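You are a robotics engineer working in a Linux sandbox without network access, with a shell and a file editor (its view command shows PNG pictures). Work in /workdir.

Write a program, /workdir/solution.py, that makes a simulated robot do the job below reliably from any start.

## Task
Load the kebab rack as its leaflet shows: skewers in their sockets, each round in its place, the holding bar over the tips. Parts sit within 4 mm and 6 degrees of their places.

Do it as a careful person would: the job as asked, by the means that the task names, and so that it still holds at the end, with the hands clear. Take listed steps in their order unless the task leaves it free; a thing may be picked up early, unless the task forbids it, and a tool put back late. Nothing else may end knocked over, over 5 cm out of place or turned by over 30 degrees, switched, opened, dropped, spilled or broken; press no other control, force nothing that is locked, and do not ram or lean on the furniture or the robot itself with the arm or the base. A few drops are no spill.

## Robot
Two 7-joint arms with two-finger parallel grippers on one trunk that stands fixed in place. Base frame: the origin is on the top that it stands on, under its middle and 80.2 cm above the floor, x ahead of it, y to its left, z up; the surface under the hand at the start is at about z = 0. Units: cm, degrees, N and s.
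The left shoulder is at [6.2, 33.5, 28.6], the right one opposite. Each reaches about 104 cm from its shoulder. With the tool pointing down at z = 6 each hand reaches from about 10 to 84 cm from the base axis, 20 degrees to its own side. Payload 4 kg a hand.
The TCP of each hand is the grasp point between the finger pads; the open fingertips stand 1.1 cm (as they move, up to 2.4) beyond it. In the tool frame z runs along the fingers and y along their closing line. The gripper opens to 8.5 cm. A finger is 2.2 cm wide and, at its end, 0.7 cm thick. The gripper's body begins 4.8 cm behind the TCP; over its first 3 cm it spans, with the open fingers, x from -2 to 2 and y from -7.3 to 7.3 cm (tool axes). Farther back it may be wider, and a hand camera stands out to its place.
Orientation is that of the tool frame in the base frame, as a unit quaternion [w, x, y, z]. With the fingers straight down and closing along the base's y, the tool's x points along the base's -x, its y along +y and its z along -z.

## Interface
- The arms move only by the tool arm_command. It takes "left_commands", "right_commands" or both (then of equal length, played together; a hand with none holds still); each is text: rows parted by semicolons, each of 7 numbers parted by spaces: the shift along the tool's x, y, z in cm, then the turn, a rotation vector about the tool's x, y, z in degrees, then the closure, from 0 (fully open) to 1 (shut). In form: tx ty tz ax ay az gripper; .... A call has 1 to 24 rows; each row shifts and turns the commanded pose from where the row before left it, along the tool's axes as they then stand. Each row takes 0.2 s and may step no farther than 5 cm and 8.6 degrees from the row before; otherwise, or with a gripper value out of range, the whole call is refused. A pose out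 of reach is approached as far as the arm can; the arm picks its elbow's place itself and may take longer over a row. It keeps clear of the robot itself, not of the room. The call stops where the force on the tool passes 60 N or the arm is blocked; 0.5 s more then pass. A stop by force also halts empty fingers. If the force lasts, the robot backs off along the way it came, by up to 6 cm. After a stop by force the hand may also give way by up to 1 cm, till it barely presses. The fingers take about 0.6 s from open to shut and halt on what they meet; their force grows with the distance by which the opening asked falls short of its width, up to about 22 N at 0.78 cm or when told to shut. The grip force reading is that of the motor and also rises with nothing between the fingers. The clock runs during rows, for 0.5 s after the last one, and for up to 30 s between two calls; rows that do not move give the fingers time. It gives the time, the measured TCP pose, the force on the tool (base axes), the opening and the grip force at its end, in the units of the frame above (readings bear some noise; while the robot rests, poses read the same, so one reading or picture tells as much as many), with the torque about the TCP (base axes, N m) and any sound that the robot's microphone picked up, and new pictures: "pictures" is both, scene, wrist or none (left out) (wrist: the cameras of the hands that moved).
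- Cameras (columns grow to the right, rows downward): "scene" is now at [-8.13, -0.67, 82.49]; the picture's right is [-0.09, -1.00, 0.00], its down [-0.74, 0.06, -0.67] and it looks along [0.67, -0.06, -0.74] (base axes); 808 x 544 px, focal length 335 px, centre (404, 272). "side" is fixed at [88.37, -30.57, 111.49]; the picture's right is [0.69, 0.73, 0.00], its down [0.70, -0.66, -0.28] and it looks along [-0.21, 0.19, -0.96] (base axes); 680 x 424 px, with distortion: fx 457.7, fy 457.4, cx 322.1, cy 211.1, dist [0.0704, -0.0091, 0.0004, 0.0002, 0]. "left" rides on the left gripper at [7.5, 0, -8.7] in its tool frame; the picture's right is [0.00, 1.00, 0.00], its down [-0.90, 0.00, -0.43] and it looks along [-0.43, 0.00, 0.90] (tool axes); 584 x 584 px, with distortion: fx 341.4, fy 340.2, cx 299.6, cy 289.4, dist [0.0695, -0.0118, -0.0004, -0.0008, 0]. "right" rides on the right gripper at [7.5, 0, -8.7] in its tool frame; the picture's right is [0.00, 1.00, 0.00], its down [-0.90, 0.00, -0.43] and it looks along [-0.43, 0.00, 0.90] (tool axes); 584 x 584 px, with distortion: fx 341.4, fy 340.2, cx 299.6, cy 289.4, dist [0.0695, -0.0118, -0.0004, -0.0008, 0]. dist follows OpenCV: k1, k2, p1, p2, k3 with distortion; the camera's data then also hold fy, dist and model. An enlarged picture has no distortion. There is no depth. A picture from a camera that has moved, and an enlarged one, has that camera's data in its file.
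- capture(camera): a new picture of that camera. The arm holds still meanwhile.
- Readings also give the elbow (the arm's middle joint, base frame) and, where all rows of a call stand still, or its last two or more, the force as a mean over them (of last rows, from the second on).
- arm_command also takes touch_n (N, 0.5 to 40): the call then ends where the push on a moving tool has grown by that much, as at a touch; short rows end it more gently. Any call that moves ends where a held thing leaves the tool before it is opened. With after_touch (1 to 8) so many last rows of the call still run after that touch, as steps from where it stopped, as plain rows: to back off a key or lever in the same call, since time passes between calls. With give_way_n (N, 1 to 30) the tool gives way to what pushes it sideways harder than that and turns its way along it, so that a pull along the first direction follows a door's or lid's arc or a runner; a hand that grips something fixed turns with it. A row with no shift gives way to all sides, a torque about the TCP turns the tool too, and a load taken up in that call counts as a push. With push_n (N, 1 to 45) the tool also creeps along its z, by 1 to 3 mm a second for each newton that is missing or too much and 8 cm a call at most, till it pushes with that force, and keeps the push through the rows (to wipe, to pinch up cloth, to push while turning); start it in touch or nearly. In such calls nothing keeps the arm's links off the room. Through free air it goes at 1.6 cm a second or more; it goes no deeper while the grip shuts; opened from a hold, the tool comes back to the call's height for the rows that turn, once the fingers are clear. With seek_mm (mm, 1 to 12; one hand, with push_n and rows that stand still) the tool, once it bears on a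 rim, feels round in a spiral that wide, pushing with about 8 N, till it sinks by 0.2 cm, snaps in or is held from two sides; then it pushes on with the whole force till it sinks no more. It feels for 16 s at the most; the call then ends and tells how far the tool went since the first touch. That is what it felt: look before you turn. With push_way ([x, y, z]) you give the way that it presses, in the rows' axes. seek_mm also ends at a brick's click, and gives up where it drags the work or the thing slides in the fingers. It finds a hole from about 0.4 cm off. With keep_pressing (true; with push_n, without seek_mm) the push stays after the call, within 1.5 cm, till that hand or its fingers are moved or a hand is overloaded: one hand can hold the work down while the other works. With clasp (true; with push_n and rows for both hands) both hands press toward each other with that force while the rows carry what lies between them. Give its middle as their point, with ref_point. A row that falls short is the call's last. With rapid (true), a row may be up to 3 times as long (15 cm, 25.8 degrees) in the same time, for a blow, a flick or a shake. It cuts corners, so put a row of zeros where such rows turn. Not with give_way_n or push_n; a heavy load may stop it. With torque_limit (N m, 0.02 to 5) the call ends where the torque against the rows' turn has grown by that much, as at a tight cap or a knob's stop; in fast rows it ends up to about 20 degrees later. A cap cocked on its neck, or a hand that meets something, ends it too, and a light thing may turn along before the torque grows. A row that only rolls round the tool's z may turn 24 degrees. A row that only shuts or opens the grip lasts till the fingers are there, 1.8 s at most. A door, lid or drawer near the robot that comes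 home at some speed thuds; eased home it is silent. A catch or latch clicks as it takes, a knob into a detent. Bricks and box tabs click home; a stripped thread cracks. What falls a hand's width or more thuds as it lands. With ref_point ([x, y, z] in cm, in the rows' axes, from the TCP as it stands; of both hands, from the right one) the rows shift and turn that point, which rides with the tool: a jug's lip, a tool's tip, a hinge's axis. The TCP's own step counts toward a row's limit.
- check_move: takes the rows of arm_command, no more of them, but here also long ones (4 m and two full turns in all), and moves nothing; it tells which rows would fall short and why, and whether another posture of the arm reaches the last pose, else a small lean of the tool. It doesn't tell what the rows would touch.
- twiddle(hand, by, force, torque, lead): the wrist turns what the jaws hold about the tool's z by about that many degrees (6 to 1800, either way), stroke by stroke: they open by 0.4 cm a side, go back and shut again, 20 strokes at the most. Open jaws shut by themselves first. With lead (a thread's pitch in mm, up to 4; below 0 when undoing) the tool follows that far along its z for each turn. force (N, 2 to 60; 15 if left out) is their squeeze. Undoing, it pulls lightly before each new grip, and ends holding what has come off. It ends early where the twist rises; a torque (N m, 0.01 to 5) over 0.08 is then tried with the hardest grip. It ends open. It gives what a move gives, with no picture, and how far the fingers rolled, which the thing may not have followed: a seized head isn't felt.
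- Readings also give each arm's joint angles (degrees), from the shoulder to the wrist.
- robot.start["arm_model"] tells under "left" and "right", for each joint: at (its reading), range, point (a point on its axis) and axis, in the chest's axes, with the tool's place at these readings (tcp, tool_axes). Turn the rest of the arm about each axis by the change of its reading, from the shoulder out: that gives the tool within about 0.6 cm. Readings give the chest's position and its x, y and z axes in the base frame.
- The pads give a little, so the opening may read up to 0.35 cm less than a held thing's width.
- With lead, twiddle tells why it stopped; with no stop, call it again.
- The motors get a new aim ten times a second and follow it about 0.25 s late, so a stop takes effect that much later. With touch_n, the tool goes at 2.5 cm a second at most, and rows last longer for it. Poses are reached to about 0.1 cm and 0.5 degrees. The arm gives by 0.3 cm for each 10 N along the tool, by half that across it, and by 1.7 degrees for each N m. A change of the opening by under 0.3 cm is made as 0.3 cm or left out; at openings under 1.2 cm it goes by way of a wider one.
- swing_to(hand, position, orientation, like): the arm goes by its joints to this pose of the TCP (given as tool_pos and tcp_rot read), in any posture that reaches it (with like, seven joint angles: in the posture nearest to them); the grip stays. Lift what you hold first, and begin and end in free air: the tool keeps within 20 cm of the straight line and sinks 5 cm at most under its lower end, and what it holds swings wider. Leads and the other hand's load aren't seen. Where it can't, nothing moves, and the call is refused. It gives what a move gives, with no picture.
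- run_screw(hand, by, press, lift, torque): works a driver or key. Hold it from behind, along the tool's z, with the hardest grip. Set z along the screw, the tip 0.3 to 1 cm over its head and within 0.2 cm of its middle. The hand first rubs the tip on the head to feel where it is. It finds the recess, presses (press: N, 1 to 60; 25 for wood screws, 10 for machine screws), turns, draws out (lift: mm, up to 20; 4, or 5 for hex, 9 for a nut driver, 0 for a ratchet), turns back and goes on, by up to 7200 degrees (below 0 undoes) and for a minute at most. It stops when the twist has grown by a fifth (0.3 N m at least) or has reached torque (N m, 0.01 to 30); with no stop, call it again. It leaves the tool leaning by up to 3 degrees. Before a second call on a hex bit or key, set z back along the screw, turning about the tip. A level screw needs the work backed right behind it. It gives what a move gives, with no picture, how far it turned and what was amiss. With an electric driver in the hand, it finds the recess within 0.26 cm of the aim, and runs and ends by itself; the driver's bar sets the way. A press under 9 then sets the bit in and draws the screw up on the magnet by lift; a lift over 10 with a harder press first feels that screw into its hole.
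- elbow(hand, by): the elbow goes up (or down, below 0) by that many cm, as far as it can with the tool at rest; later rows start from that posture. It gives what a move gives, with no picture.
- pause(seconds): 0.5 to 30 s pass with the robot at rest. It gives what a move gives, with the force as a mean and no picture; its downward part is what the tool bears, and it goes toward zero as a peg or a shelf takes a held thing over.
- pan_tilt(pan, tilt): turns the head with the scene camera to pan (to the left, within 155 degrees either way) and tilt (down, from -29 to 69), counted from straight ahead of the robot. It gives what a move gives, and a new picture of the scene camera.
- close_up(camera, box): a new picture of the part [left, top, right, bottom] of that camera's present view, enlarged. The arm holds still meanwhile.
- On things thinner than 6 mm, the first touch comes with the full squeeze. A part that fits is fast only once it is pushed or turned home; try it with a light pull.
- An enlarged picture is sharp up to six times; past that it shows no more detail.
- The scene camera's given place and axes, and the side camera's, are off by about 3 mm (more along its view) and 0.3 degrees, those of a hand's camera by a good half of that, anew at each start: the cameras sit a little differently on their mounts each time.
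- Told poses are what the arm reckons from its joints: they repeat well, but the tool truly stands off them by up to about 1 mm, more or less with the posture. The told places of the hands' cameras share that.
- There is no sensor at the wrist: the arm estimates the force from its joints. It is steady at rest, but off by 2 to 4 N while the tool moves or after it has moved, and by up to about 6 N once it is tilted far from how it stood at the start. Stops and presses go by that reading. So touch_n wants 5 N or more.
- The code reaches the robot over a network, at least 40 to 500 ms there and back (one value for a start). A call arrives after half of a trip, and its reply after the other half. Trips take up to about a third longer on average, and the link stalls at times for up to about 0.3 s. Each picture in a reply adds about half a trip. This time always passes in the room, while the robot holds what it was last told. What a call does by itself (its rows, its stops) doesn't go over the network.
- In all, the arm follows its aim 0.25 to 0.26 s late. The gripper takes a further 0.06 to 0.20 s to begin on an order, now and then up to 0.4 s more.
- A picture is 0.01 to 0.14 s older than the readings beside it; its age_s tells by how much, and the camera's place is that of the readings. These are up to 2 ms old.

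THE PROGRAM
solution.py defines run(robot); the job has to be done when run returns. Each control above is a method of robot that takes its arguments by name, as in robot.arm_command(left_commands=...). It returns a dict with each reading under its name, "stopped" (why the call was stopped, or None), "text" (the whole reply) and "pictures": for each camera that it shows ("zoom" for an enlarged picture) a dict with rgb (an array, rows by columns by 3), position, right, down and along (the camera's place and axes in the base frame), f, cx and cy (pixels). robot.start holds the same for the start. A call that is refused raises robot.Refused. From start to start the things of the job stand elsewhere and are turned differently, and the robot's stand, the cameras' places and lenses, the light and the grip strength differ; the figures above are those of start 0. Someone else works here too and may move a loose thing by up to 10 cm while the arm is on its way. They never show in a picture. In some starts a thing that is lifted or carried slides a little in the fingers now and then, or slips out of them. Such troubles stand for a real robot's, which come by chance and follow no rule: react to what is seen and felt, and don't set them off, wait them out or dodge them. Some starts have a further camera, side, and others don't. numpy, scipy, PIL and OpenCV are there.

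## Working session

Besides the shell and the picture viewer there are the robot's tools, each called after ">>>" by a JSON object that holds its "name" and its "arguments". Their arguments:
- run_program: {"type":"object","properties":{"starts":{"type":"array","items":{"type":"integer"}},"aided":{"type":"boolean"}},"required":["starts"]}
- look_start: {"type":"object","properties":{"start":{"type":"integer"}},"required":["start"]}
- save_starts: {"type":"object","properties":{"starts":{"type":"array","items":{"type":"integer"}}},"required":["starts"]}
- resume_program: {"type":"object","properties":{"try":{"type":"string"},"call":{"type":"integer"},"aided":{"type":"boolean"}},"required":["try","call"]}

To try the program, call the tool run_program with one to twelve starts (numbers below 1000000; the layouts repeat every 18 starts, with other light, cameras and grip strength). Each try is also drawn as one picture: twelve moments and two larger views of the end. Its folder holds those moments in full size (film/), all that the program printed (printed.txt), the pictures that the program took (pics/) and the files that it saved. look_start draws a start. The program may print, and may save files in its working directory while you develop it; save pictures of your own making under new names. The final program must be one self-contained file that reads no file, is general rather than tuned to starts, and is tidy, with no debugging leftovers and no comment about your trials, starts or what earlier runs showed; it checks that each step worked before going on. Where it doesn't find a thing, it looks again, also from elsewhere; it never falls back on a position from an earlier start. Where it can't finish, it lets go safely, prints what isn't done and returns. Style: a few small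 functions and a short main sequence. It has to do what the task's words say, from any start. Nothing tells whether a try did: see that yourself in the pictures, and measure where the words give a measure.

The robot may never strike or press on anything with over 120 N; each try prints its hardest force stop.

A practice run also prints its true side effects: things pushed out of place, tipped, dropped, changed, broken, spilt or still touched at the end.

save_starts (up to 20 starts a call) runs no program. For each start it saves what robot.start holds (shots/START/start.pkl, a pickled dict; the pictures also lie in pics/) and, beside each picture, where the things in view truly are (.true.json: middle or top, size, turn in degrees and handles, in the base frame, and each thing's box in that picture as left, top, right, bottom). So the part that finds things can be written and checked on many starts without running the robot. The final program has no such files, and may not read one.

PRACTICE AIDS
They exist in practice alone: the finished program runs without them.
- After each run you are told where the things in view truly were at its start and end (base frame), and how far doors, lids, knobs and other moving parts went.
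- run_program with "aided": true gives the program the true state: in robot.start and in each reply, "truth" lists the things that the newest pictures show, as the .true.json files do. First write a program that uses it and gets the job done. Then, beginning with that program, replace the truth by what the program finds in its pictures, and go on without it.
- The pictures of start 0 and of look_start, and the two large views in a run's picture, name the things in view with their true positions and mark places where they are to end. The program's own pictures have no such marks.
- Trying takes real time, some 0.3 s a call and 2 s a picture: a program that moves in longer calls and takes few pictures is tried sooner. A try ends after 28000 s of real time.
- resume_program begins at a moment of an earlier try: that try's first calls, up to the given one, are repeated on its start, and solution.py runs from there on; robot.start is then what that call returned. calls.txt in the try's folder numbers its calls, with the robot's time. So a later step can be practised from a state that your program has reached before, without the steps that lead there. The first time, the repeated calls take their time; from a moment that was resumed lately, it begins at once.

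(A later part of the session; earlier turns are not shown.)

View /workdir/v/scenes0.png

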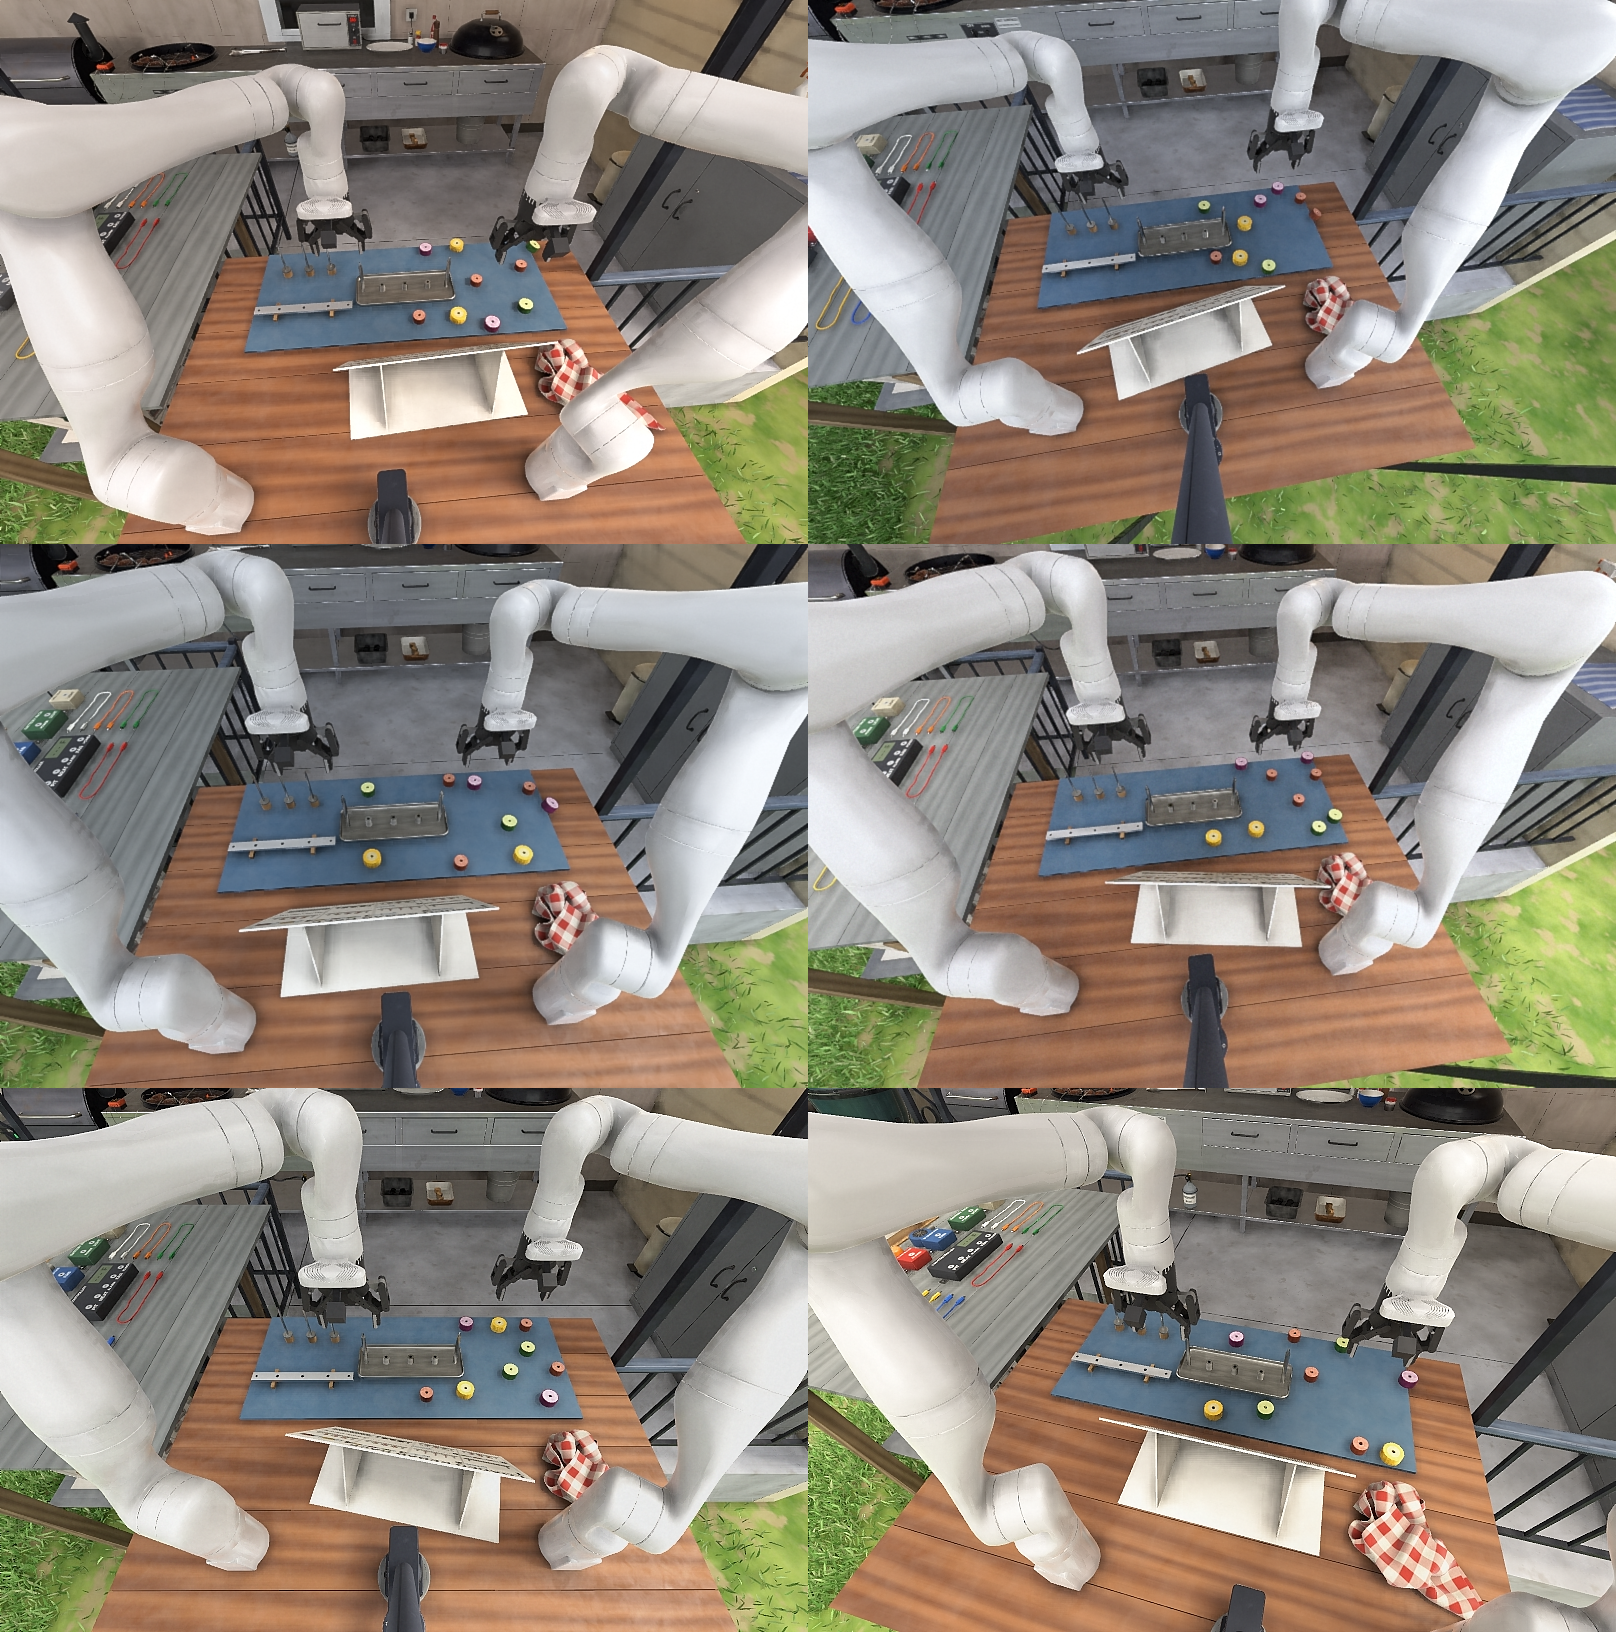

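View /workdir/v/scenes2.png

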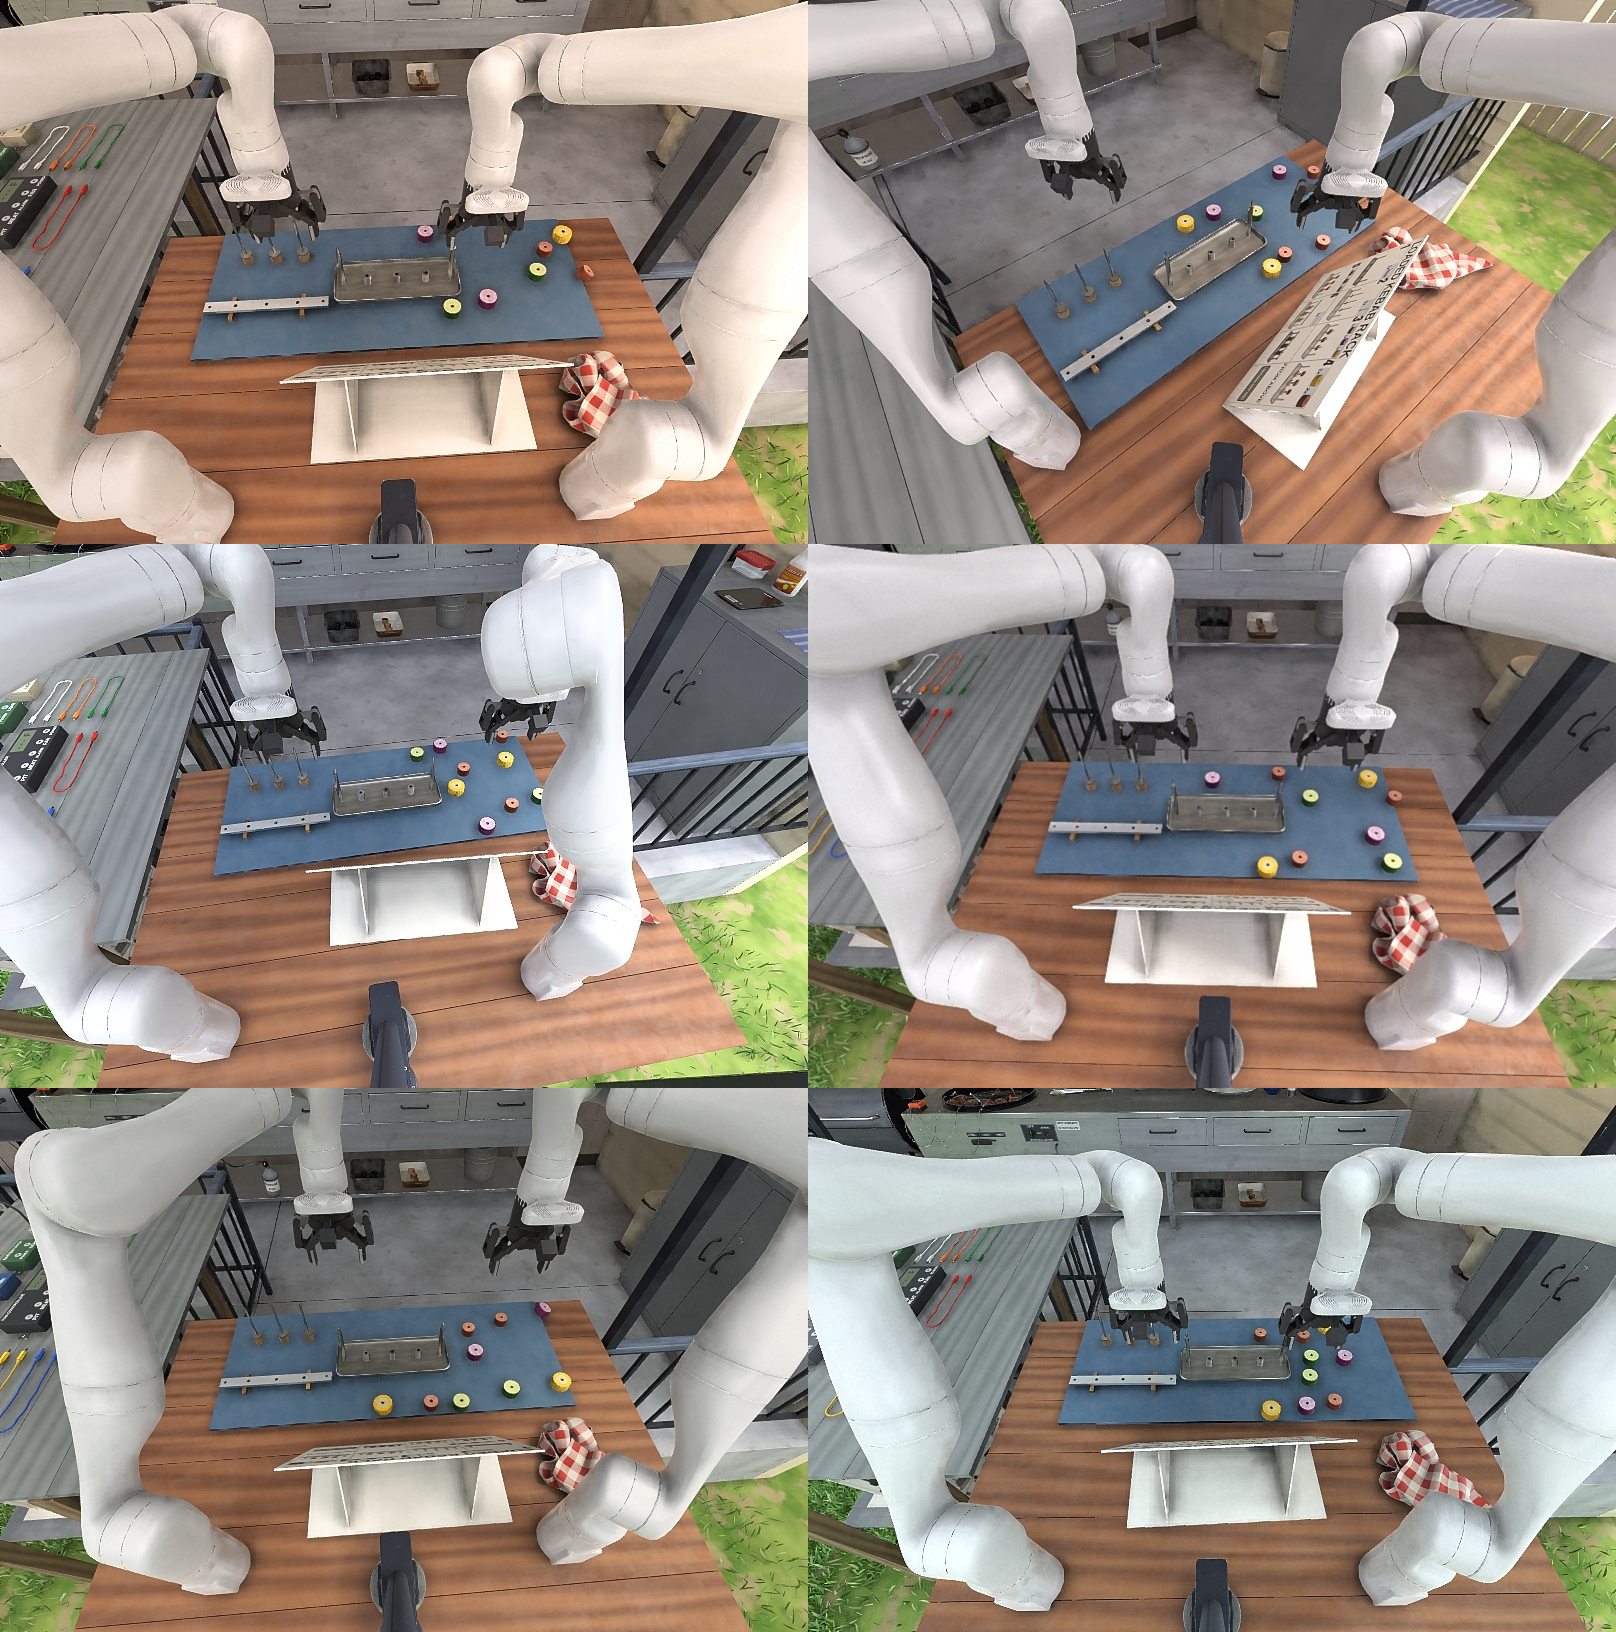

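```bash
cd /workdir; python3 -c "
from PIL import Image
W=Image.new('RGB',(680*3,424*3))
for i,s in enumerate([1,2,3,5,6,8,11,13,14]):
    im=Image.open(f'shots/{s}/pics/000_side.png')
    W.paste(im,((i%3)*680,(i//3)*424))
W.save(f'v/sides.png')
"
```

```text
(no output)
```

View /workdir/v/sides.png

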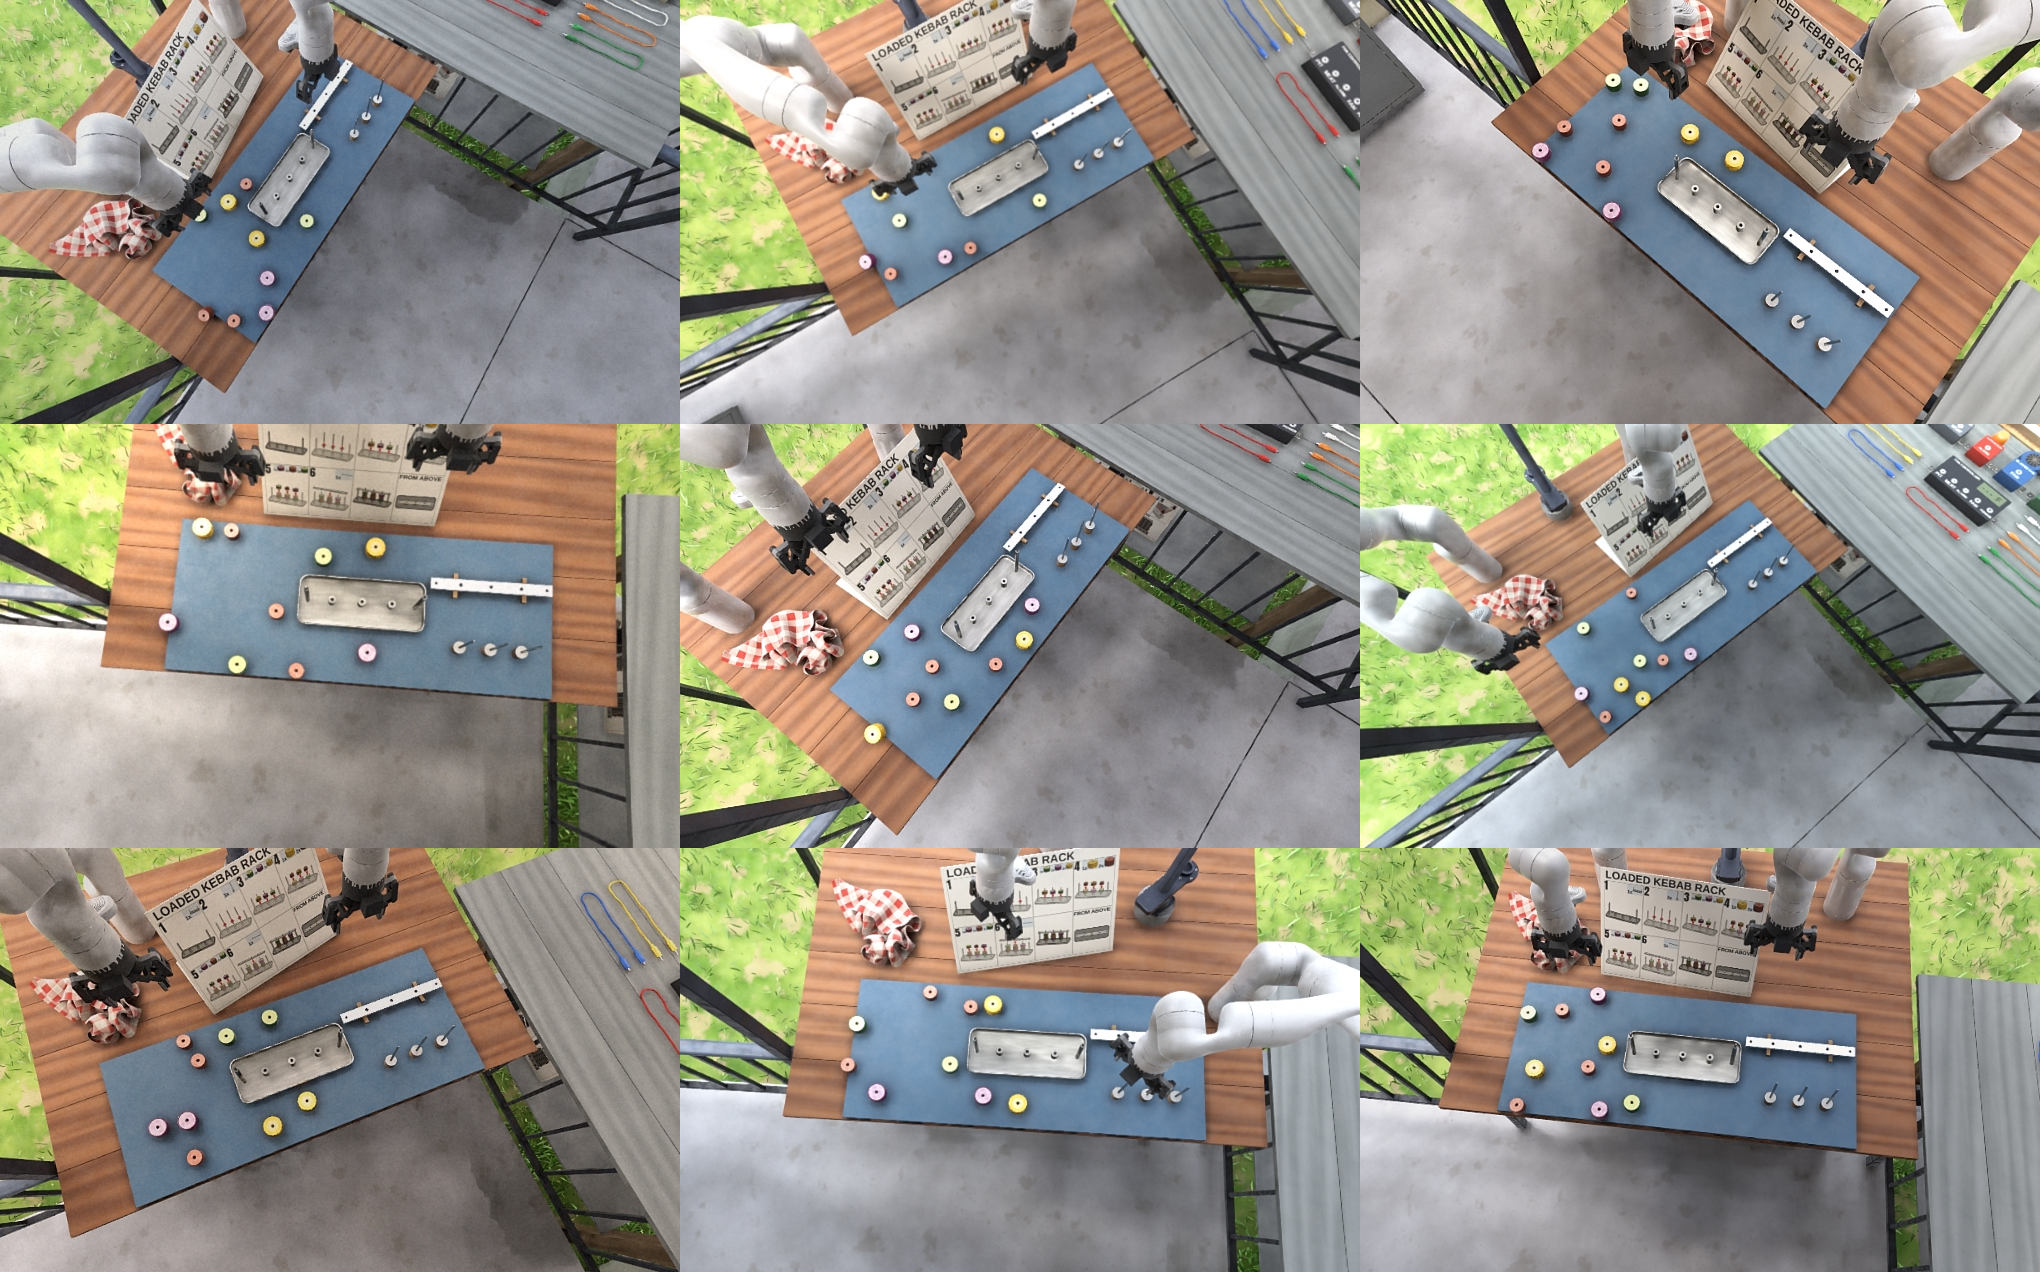

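```bash
cd /workdir; cat > lib0.py <<'E'
import numpy as np, cv2, pickle
from scipy.spatial.transform import Rotation as Rot
from PIL import Image

def quat_R(q): return Rot.from_quat([q[1],q[2],q[3],q[0]]).as_matrix()
def R_quat(R):
    q=Rot.from_matrix(R).as_quat(); return [float(q[3]),float(q[0]),float(q[1]),float(q[2])]
def down(yaw=0,pitch=0):
    "yaw about base z; pitch>0 swings the fingers outwards (along yaw dir)"
    R0=np.array([[-1,0,0],[0,1,0],[0,0,-1.]])
    return Rot.from_euler('z',yaw,degrees=True).as_matrix()@Rot.from_euler('y',-pitch,degrees=True).as_matrix()@R0
class Bot:
    def __init__(s,robot):
        s.r=robot; s.last=robot.start; s.grip={'left':0,'right':0}
    def pose(s,h): return np.array(s.last[h+'_tool_pos'],float),quat_R(s.last[h+'_tcp_rot'])
    def rows(s,h,p,R,step=4.0,turn=8.0,g=None,p0=None,R0=None):
        if p0 is None: p0,R0=s.pose(h)
        p=np.array(p,float)
        rv=Rot.from_matrix(R0.T@R).as_rotvec(degrees=True)
        n=max(1,int(np.ceil(max(np.linalg.norm(p-p0)/step,np.linalg.norm(rv)/turn))))
        out=[];Rc=R0
        for i in range(n):
            d=Rc.T@(p-p0)/n
            out.append([*d,*(rv/n),s.grip[h] if g is None else g])
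            Rc=Rc@Rot.from_rotvec(rv/n,degrees=True).as_matrix()
        return out
    def send(s,h,rows,**kw):
        for i in range(0,len(rows),24):
            t='; '.join(' '.join(f'{v:.4f}' for v in r) for r in rows[i:i+24])
            s.last=s.r.arm_command(**{h+'_commands':t},**kw)
            if s.last['stopped']: print('stopped',s.last['stopped']); break
        return s.last
    def move(s,h,p,R,step=4.0,turn=8.0,**kw):
        r=s.send(h,s.rows(h,p,R,step,turn),**kw)
        q,Q=s.pose(h)
        print(h,'to',np.round(p,2),'err',np.round(q-p,2),np.round(Rot.from_matrix(Q@R.T).as_rotvec(degrees=True),2),r[h+'_joint angles'])
        return r
    def jaw(s,h,g):
        s.grip[h]=g
        return s.send(h,[[0,0,0,0,0,0,g]]*2)
def save(name,pic):
    Image.fromarray(pic['rgb']).save(name+'.png'); pickle.dump(pic,open(name+'.pkl','wb'))
E
cat lib0.py > solution.py; cat >> solution.py <<'E'
def run(robot):
    b=Bot(robot)
    T={}
    for t in robot.start['truth']: T.setdefault(t['name'],[]).append(t)
    print(robot.start['truth'][:2])
    L=T['kebab leaflet'][0]; K=T['kebab rack'][0]
    b.move('right',[40,-45,38],down(0))
    yaw=L['yaw']-90
    n=np.array([np.cos(np.radians(yaw)),np.sin(np.radians(yaw)),0])
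    p=np.array(L['centre'])+n*27; p[2]=24
    b.move('left',[p[0],p[1],32],down(yaw))
    r=b.move('left',p,down(yaw,-88))
    print(r['text'])
    save('leaf',robot.capture(camera='left')['pictures']['left'])
    for i,box in enumerate([[0,100,300,400],[284,100,584,400]]):
        r=robot.close_up(camera='left',box=box); print({k:v if k!='rgb' else v.shape for k,v in r['pictures']['zoom'].items()})
        save(f'leafz{i}',r['pictures']['zoom'])
E
```

```text
(no output)
```

>>> {"name": "run_program", "arguments": {"starts": [0], "aided": true}}

```text
start 0: the program ran to its end; ended at 8 s after 6 calls; force stops 0; side effects: none; picture: runs/002_start0/film.png
truly, at the start (base frame, cm): steel skewer middle [67.5, 16.0, 7.8], turned 90.0 degrees; steel skewer middle [67.5, 23.0, 7.8], turned 90.0 degrees; steel skewer middle [67.5, 30.0, 7.8], turned 90.0 degrees; corn round middle [75.7, -26.5, 2.2], turned -61.0 degrees; onion round middle [43.0, -30.4, 2.2], turned 38.0 degrees; zucchini round middle [73.3, -52.9, 1.9], turned -155.0 degrees; sausage round middle [59.2, -29.6, 2.2], turned 109.0 degrees; corn round middle [46.6, -21.4, 2.2], turned -177.0 degrees; sausage round middle [46.9, -10.1, 2.2], turned 56.0 degrees; zucchini round middle [48.3, -41.8, 2.2], turned 82.0 degrees; sausage round middle [64.3, -45.6, 2.2], turned 89.0 degrees; onion round middle [74.6, -15.5, 2.2], turned -74.0 degrees; holding bar middle [52.5, 23.0, 2.6], turned 90.0 degrees; kebab leaflet middle [27.0, -11.6, 13.3], turned 93.0 degrees; kebab rack middle [58.5, -7.0, 7.6], turned 90.0 degrees; blue prep board middle [59.0, -7.0, 1.7], turned 90.0 degrees
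truly, at the end (base frame, cm): steel skewer middle [67.5, 16.0, 7.8], turned 90.0 degrees; steel skewer middle [67.5, 23.0, 7.8], turned 90.0 degrees; steel skewer middle [67.5, 30.0, 7.8], turned 90.0 degrees; corn round middle [75.7, -26.5, 2.2], turned -61.0 degrees; onion round middle [43.0, -30.4, 2.2], turned 38.0 degrees; zucchini round middle [73.3, -52.9, 1.9], turned -155.0 degrees; sausage round middle [59.2, -29.6, 2.2], turned 109.0 degrees; corn round middle [46.6, -21.4, 2.2], turned -177.0 degrees; sausage round middle [46.9, -10.1, 2.2], turned 56.0 degrees; zucchini round middle [48.3, -41.8, 2.2], turned 82.0 degrees; sausage round middle [64.3, -45.6, 2.2], turned 89.0 degrees; onion round middle [74.6, -15.5, 2.2], turned -74.0 degrees; holding bar middle [52.5, 23.0, 2.6], turned 90.0 degrees; kebab rack middle [58.5, -7.0, 7.6], turned 90.0 degrees; blue prep board middle [59.0, -7.0, 1.7], turned 90.0 degrees; kebab leaflet middle [27.0, -11.6, 13.3], turned 93.0 degrees
[{'name': 'steel skewer', 'centre': [67.5, 16.0, 7.8], 'size': [2.8, 2.8, 13.6], 'yaw': 90.0, 'tilt': 0, 'foot_top_z': [1.0, 14.6]}, {'name': 'steel skewer', 'centre': [67.5, 23.0, 7.8], 'size': [2.8, 2.8, 13.6], 'yaw': 90.0, 'tilt': 0, 'foot_top_z': [1.0, 14.6]}]
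right to [ 40 -45  38] err [ 0.03 -0.01  0.  ] [0.23 0.   0.  ] [104.2, -42.5, 69.0, 87.7, 40.8, 105.7, 151.5]
left to [ 53.96 -10.19  32.  ] err [ 0.01 -0.03 -0.04] [-0.    0.11 -0.25] [40.3, 57.8, -17.5, 11.0, 15.8, 111.7, 133.4]
left to [ 53.96 -10.19  24.  ] err [-0.04  0.06  7.77] [  4.35 -85.94   0.12] [40.9, 61.6, -14.8, 2.4, 12.7, 117.3, 134.6]
clock: 5.5
left_tool_pos: [53.92, -10.13, 31.77]
left_tcp_rot: [-0.017, -0.026, 1.0, -0.002]
left_ft_force: [-1.1, 0.8, 0.4]
left_moment: [-0.36, -0.33, 0.19]
left_opening: 8.53
left_finger_force: 0.0
left_joint angles: [40.9, 61.6, -14.8, 2.4, 12.7, 117.3, 134.6]
left_elbow: [34.3, 9.19, 48.7]
left hand out of reach, approached as far as the arm can: row 1 (row 1: joint 4, 6 at its end (1 is at the shoulder); short by 0.5 cm and 6.0 degrees)
right_tool_pos: [40.04, -44.98, 37.99]
right_tcp_rot: [0.0, 0.0, 1.0, 0.0]
right_ft_force: [1.0, 1.0, -0.4]
right_moment: [-0.27, 0.1, -0.01]
right_opening: 8.53
right_finger_force: 0.1
right_joint angles: [104.3, -42.4, 69.0, 87.7, 40.9, 105.7, 151.4]
right_elbow: [13.79, -59.8, 59.98]
left joints allow a turn about the tool's z of: [40.0, -310.0]
chest position: [-0.01, 0.0, 28.56]
chest axes: [[1.0, 0.0, 0.0], [0.0, 1.0, 0.0], [0.0, 0.0, 1.0]]
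head pan, tilt: [-4.9, 47.8]
{'position': array([ 46.66, -10.44,  40.77]), 'right': array([-0.0527,  0.9986, -0.0044]), 'down': array([0.916, 0.05 , 0.398]), 'along': array([ 0.3977,  0.017 , -0.9173]), 'f': 672.3, 'cx': 564.5, 'cy': 366.7, 'age_s': 0.03, 'rgb': (584, 584, 3)}
{'position': array([ 46.66, -10.44,  40.77]), 'right': array([-0.0527,  0.9986, -0.0043]), 'down': array([0.916, 0.05 , 0.398]), 'along': array([ 0.3977,  0.017 , -0.9173]), 'f': 672.3, 'cx': 37.6, 'cy': 366.7, 'age_s': 0.04, 'rgb': (584, 584, 3)}
```

```bash
cd /workdir; ls -R runs | head -40; cat runs/002_start0/calls.txt; cat lib0.py > solution.py; cat >> solution.py <<'E'
def proj(pic,P):
    d=np.array(P)-pic['position']; z=d@pic['along']
    return np.array([pic['cx']+pic['f']*(d@pic['right'])/z,pic['cy']+pic['f']*(d@pic['down'])/z])
def run(robot):
    b=Bot(robot)
    T={}
    for t in robot.start['truth']: T.setdefault(t['name'],[]).append(t)
    L=T['kebab leaflet'][0]; K=T['kebab rack'][0]
    b.move('right',[40,-45,38],down(0))
    yaw=L['yaw']-90
    n=np.array([np.cos(np.radians(yaw)),np.sin(np.radians(yaw)),0])
    t=np.array([-n[1],n[0],0])
    p=np.array(L['centre'])+n*22; p[2]=24
    b.move('left',[p[0],p[1],32],down(yaw+90))
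    b.move('left',[p[0],p[1],32],down(yaw+180))
    r=b.move('left',p,down(yaw+180,15))
    print(r['text'])
    pic=robot.capture(camera='left')['pictures']['left']
    save('leaf',pic)
    for i,box in enumerate([[0,0,300,300],[284,0,584,300],[150,0,450,300]]):
        r=robot.close_up(camera='left',box=box)
        save(f'leafz{i}',r['pictures']['zoom'])
    b.move('left',[p[0],p[1]+30,32],down(yaw+90))
    pic=robot.capture(camera='side')['pictures']['side']
    c=proj(pic,L['centre'])
    r=robot.close_up(camera='side',box=[int(c[0]-100),int(c[1]-70),int(c[0]+100),int(c[1]+80)])
    save(f'side',r['pictures']['zoom'])
E
```

```text
runs:
002_start0

runs/002_start0:
calls.txt
film
film.png
leaf.pkl
leaf.png
leafz0.pkl
leafz0.png
leafz1.pkl
leafz1.png
pics
printed.txt
solution.py

runs/002_start0/film:
00_0s.png
01_0s.png
02_0s.png
03_6s.png
04_6s.png
05_6s.png
06_6s.png
07_6s.png
08_6s.png
09_8s.png
10_8s.png
11_8s.png

runs/002_start0/pics:
000_left.json
000_left.png
000_right.json
000_right.png
000_scene.json
000_scene.png
000_side.json
000_side.png
1 1.9 s arm_command
2 4.3 s arm_command
3 5.5 s arm_command
4 5.9 s capture
5 6.8 s close_up
6 7.6 s close_up
```

>>> {"name": "run_program", "arguments": {"starts": [14], "aided": true}}

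```text
start 14: the program ran to its end; ended at 15 s after 11 calls; force stops 0; side effects: none; picture: runs/003_start14/film.png
truly, at the start (base frame, cm): steel skewer middle [67.5, 16.0, 7.8], turned 90.0 degrees; steel skewer middle [67.5, 23.0, 7.8], turned 90.0 degrees; steel skewer middle [67.5, 30.0, 7.8], turned 90.0 degrees; corn round middle [57.5, -26.9, 2.2], turned 169.0 degrees; onion round middle [43.3, -31.7, 2.2], turned -78.0 degrees; zucchini round middle [50.8, -49.1, 2.2], turned 128.0 degrees; sausage round middle [64.2, -30.8, 2.2], turned -177.0 degrees; corn round middle [66.1, -44.3, 2.2], turned 20.0 degrees; sausage round middle [48.9, -40.4, 2.2], turned 176.0 degrees; zucchini round middle [72.5, -18.3, 2.2], turned 41.0 degrees; sausage round middle [76.2, -46.6, 2.2], turned 52.0 degrees; onion round middle [75.1, -26.1, 2.2], turned -35.0 degrees; holding bar middle [52.5, 23.0, 2.6], turned 90.0 degrees; kebab leaflet middle [27.3, -10.9, 13.3], turned 86.0 degrees; tea towel middle [25.2, -47.9, 2.3], its own corners [[35.9, -48.9, 0.3], [29.6, -38.6, 0.4], [29.6, -45.0, 6.1], [12.4, -63.4, 0.8]], 23% lying open; kebab rack middle [58.5, -7.0, 7.6], turned 90.0 degrees
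truly, at the end (base frame, cm): steel skewer middle [67.5, 16.0, 7.8], turned 90.0 degrees; steel skewer middle [67.5, 23.0, 7.8], turned 90.0 degrees; steel skewer middle [67.5, 30.0, 7.8], turned 90.0 degrees; corn round middle [57.5, -26.9, 2.2], turned 169.0 degrees; onion round middle [43.3, -31.7, 2.2], turned -78.0 degrees; zucchini round middle [50.8, -49.1, 2.2], turned 128.0 degrees; sausage round middle [64.2, -30.8, 2.2], turned -177.0 degrees; corn round middle [66.1, -44.3, 2.2], turned 20.0 degrees; sausage round middle [48.9, -40.4, 2.2], turned 176.0 degrees; zucchini round middle [72.5, -18.3, 2.2], turned 41.0 degrees; sausage round middle [76.2, -46.6, 2.2], turned 52.0 degrees; onion round middle [75.1, -26.1, 2.2], turned -35.0 degrees; holding bar middle [52.5, 23.0, 2.6], turned 90.0 degrees; tea towel middle [25.2, -47.9, 2.3], its own corners [[35.9, -48.9, 0.3], [29.6, -38.6, 0.4], [29.6, -45.0, 6.1], [12.4, -63.4, 0.8]], 23% lying open; kebab rack middle [58.5, -7.0, 7.6], turned 90.0 degrees; blue prep board middle [59.0, -7.0, 1.7], turned 90.0 degrees
right to [ 40 -45  38] err [-0.05 -0.04  0.  ] [ 0.23 -0.34  0.  ] [43.1, 13.6, 80.5, 88.2, -13.7, 89.5, -142.7]
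left to [ 49.25 -12.43  32.  ] err [ 0.   -0.02  0.02] [0.01 0.16 0.44] [44.4, 50.2, -8.3, 26.6, 6.5, 103.4, 45.4]
left to [ 49.25 -12.43  32.  ] err [-0.08 -0.01 -0.02] [-0.35 -0.1  -0.59] [47.2, 49.2, 3.9, 28.2, -3.2, 102.4, -40.8]
left to [ 49.25 -12.43  24.  ] err [0.   0.11 0.04] [ 0.18 -0.29  0.16] [41.9, 65.5, -0.1, 9.8, -9.8, 116.2, -41.5]
clock: 9.1
left_tool_pos: [49.25, -12.32, 24.04]
left_tcp_rot: [-0.006, 0.991, -0.033, -0.128]
left_ft_force: [0.3, 1.4, 1.3]
left_moment: [-0.19, -0.08, -0.11]
left_opening: 8.51
left_finger_force: 0.0
left_joint angles: [41.9, 65.5, -0.1, 9.8, -9.8, 116.2, -41.5]
left_elbow: [34.89, 7.8, 46.01]
right_tool_pos: [39.98, -45.0, 37.95]
right_tcp_rot: [0.001, 0.0, 1.0, 0.0]
right_ft_force: [1.4, -0.8, -0.3]
right_moment: [0.15, 0.21, 0.08]
right_opening: 8.51
right_finger_force: 0.1
right_joint angles: [43.1, 13.8, 80.5, 88.1, -13.7, 89.5, -142.7]
right_elbow: [14.5, -26.49, 69.31]
left joints allow a turn about the tool's z of: [210.0, -130.0]
chest position: [0.02, -0.01, 28.58]
chest axes: [[1.0, 0.0, 0.0], [0.0, 1.0, 0.0], [0.0, 0.0, 1.0]]
head pan, tilt: [-9.3, 53.5]
left to [49.25 17.57 32.  ] err [ 0.07 -0.11  0.14] [ 0.01  0.16 -0.3 ] [9.4, 21.9, -15.4, 77.4, 5.7, 81.5, 69.7]
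```

View /workdir/runs/003_start14/leaf.png

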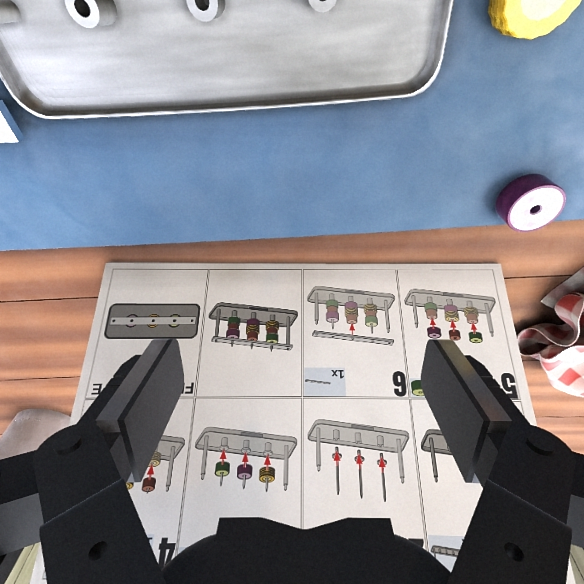

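View /workdir/runs/003_start14/side.png

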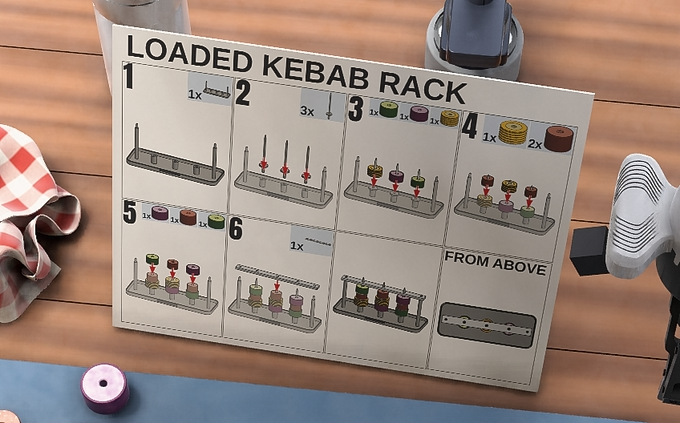

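```bash
cd /workdir; cat >> lib0.py <<'E'
def proj(pic,P):
    d=np.array(P,float)-pic['position']; z=d@pic['along']
    x,y=(d@pic['right'])/z,(d@pic['down'])/z
    if 'dist' in pic:
        k1,k2,p1,p2,k3=pic['dist']; r2=x*x+y*y; k=1+k1*r2+k2*r2*r2
        x,y=x*k+2*p1*x*y+p2*(r2+2*x*x),y*k+p1*(r2+2*y*y)+2*p2*x*y
    return np.array([pic['cx']+pic['f']*x,pic['cy']+pic.get('fy',pic['f'])*y])
def zoom(b,cam,P,half,name):
    pic=dict(b.r.start['pictures'][cam])
    if cam in('left','right'):
        p,R=b.pose(cam)
        pic['position']=p+R@[7.5,0,-8.7]; pic['right']=R@[0,1,0]; pic['down']=R@[-.9035,0,-.4286]; pic['along']=R@[-.4286,0,.9035]
    c=proj(pic,P); H,W=pic['rgb'].shape[:2]
    c=np.clip(c,half,[W-half,H-half])
    r=b.r.close_up(camera=cam,box=[int(c[0]-half),int(c[1]-half),int(c[0]+half),int(c[1]+half)])
    z=r['pictures']['zoom']; z['pose']=b.pose(cam) if cam in('left','right') else None
    save(name,z); return z
def snap(b,cam,name):
    z=b.r.capture(camera=cam)['pictures'][cam]; z['pose']=b.pose(cam) if cam in('left','right') else None
    save(name,z); return z
E
cat lib0.py > solution.py; cat >> solution.py <<'E'
def run(robot):
    b=Bot(robot)
    T={}
    for t in robot.start['truth']: T.setdefault(t['name'],[]).append(t)
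    b.move('right',[50,-42,25],down(0))
    # skewers
    b.move('left',[60,23,25],down(0,10))
    b.move('left',[60,23,13],down(0,40))
    snap(b,'left','sk0')
    zoom(b,'left',[67.5,23,8],140,'sk1')
    zoom(b,'left',[67.5,23,3],50,'sk2')
    zoom(b,'left',[67.5,23,14],50,'sk3')
    b.move('left',[56,23,20],down(0,0))
    snap(b,'left','bar0')
    zoom(b,'left',[52.5,23,3],50,'bar1')
    zoom(b,'left',[52.5,33,3],80,'bar2')
    b.move('left',[60,0,22],down(0,0))
    b.move('left',[60,-7,22],down(0,0))
    snap(b,'left','rack0')
    zoom(b,'left',[58.5,-7,3],50,'rack1')
    zoom(b,'left',[58.5,5.5,9],100,'rack2')
    b.move('left',[60,0,25],down(0,0))
    b.move('left',[60,25,25],down(0,0))
    b.move('right',[58,-32,12],down(0,0))
    snap(b,'right','rd0')
    zoom(b,'right',[57.5,-26.9,3],70,'rd1')
    zoom(b,'right',[64.2,-30.8,3],70,'rd2')
    b.move('right',[58,-32,25],down(0,0))
    b.move('right',[55,-12,25],down(0,0))
    b.move('right',[54,-12,17],down(0,40))
    snap(b,'right','rack3')
    zoom(b,'right',[58.5,-19.5,12],50,'rack4')
    zoom(b,'right',[58.5,-14,3],70,'rack5')
    b.move('right',[55,-12,25],down(0,0))
    p,R=b.pose('right')
    zoom(b,'side',p+[0,0,5],60,'hand')
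    zoom(b,'scene',p+[0,0,5],60,'hand2')
E
```

```text
(no output)
```

>>> {"name": "run_program", "arguments": {"starts": [14], "aided": true}}

```text
start 14: the program ran to its end; ended at 34 s after 31 calls; force stops 0; side effects: none; picture: runs/004_start14/film.png
truly, at the start (base frame, cm): steel skewer middle [67.5, 16.0, 7.8], turned 90.0 degrees; steel skewer middle [67.5, 23.0, 7.8], turned 90.0 degrees; steel skewer middle [67.5, 30.0, 7.8], turned 90.0 degrees; corn round middle [57.5, -26.9, 2.2], turned 169.0 degrees; onion round middle [43.3, -31.7, 2.2], turned -78.0 degrees; zucchini round middle [50.8, -49.1, 2.2], turned 128.0 degrees; sausage round middle [64.2, -30.8, 2.2], turned -177.0 degrees; corn round middle [66.1, -44.3, 2.2], turned 20.0 degrees; sausage round middle [48.9, -40.4, 2.2], turned 176.0 degrees; zucchini round middle [72.5, -18.3, 2.2], turned 41.0 degrees; sausage round middle [76.2, -46.6, 2.2], turned 52.0 degrees; onion round middle [75.1, -26.1, 2.2], turned -35.0 degrees; holding bar middle [52.5, 23.0, 2.6], turned 90.0 degrees; kebab leaflet middle [27.3, -10.9, 13.3], turned 86.0 degrees; tea towel middle [25.2, -47.9, 2.3], its own corners [[35.9, -48.9, 0.3], [29.6, -38.6, 0.4], [29.6, -45.0, 6.1], [12.4, -63.4, 0.8]], 23% lying open; kebab rack middle [58.5, -7.0, 7.6], turned 90.0 degrees
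truly, at the end (base frame, cm): steel skewer middle [67.5, 16.0, 7.8], turned 90.0 degrees; steel skewer middle [67.5, 23.0, 7.8], turned 90.0 degrees; steel skewer middle [67.5, 30.0, 7.8], turned 90.0 degrees; corn round middle [57.5, -26.9, 2.2], turned 169.0 degrees; onion round middle [43.3, -31.7, 2.2], turned -78.0 degrees; zucchini round middle [50.8, -49.1, 2.2], turned 128.0 degrees; sausage round middle [64.2, -30.8, 2.2], turned -177.0 degrees; corn round middle [66.1, -44.3, 2.2], turned 20.0 degrees; sausage round middle [48.9, -40.4, 2.2], turned 176.0 degrees; zucchini round middle [72.5, -18.3, 2.2], turned 41.0 degrees; sausage round middle [76.2, -46.6, 2.2], turned 52.0 degrees; onion round middle [75.1, -26.1, 2.2], turned -35.0 degrees; holding bar middle [52.5, 23.0, 2.6], turned 90.0 degrees; kebab rack middle [58.5, -7.0, 7.6], turned 90.0 degrees; blue prep board middle [59.0, -7.0, 1.7], turned 90.0 degrees; kebab leaflet middle [27.3, -10.9, 13.3], turned 86.0 degrees
right to [ 50 -42  25] err [-0.02 -0.01 -0.04] [0.23 0.   0.11] [29.6, 33.1, 67.3, 91.4, -31.3, 76.8, -138.1]
left to [60 23 25] err [ 0.04  0.1  -0.02] [ 0.12  0.13 -0.1 ] [-2.6, 30.4, -23.1, 79.9, 16.1, 63.0, 157.4]
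left to [60 23 13] err [-0.07 -0.07  0.03] [ 0.   -0.24  0.  ] [44.9, 35.0, 39.7, 124.0, 38.6, -15.7, 120.5]
left to [56 23 20] err [0.01 0.01 0.06] [-0.23 -0.11  0.23] [-8.3, 36.4, -33.2, 81.9, 20.4, 67.6, 152.4]
left to [60  0 22] err [-0.01 -0.11 -0.22] [0.46 0.34 0.  ] [21.7, 53.1, -29.9, 44.2, 23.6, 87.5, 137.9]
left to [60 -7 22] err [-0.01  0.06  0.13] [0.11 0.11 0.11] [30.9, 60.6, -28.3, 26.0, 24.5, 96.2, 136.9]
left to [60  0 25] err [-0.01 -0.04 -0.08] [-0.46 -0.34 -0.23] [21.8, 51.5, -30.1, 41.4, 22.9, 90.5, 139.0]
left to [60 25 25] err [0.01 0.11 0.04] [-0.46  0.11 -0.34] [-8.9, 38.8, -33.5, 67.5, 20.1, 79.3, 158.1]
right to [ 58 -32  12] err [-0.02  0.   -0.02] [-0.23  0.23  0.  ] [32.4, 49.7, 57.7, 87.7, -43.9, 67.7, -146.6]
right to [ 58 -32  25] err [-0.01 -0.03  0.03] [ 0.34 -0.23  0.  ] [33.5, 41.4, 63.8, 76.5, -37.1, 83.8, -152.2]
right to [ 55 -12  25] err [ 0.01  0.04 -0.12] [-0.23 -0.11 -0.11] [54.5, 43.4, 63.8, 73.2, -38.0, 85.3, -175.1]
right to [ 54 -12  17] err [-0.08 -0.05  0.1 ] [0.32 0.12 0.12] [85.3, 44.1, 75.0, 123.3, -88.9, 23.0, -130.8]
right to [ 55 -12  25] err [ 0.06  0.12 -0.05] [-0.23 -0.23 -0.11] [57.3, 47.9, 74.1, 73.2, -45.3, 89.8, -170.3]
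```

```bash
cd /workdir; cat > mont.py <<'E'
import sys
from PIL import Image, ImageDraw
def mont(files,out,cols=3,size=None):
    ims=[Image.open(f).convert('RGB') for f in files]
    if size: ims=[im.resize((size,int(im.height*size/im.width)),Image.LANCZOS) for im in ims]
    w=max(i.width for i in ims); h=max(i.height for i in ims)
    W=Image.new('RGB',(w*min(cols,len(ims)),h*((len(ims)+cols-1)//cols)))
    for i,(f,im) in enumerate(zip(files,ims)):
        ImageDraw.Draw(im).text((3,3),f.split('/')[-1],fill=(255,255,0))
        W.paste(im,((i%cols)*w,(i//cols)*h))
    W.save(out)
if __name__=='__main__':
    mont(sys.argv[4:],sys.argv[1],int(sys.argv[2]),int(sys.argv[3]) or None)
E
cd runs/004_start14; python3 ../../mont.py ../../v/a.png 3 0 sk0.png sk1.png sk2.png sk3.png bar0.png bar1.png bar2.png rack0.png rack1.png;  python3 ../../mont.py ../../v/b.png 3 0 rack2.png rack3.png rack4.png rack5.png rd0.png rd1.png rd2.png hand.png hand2.png
```

```text
(no output)
```

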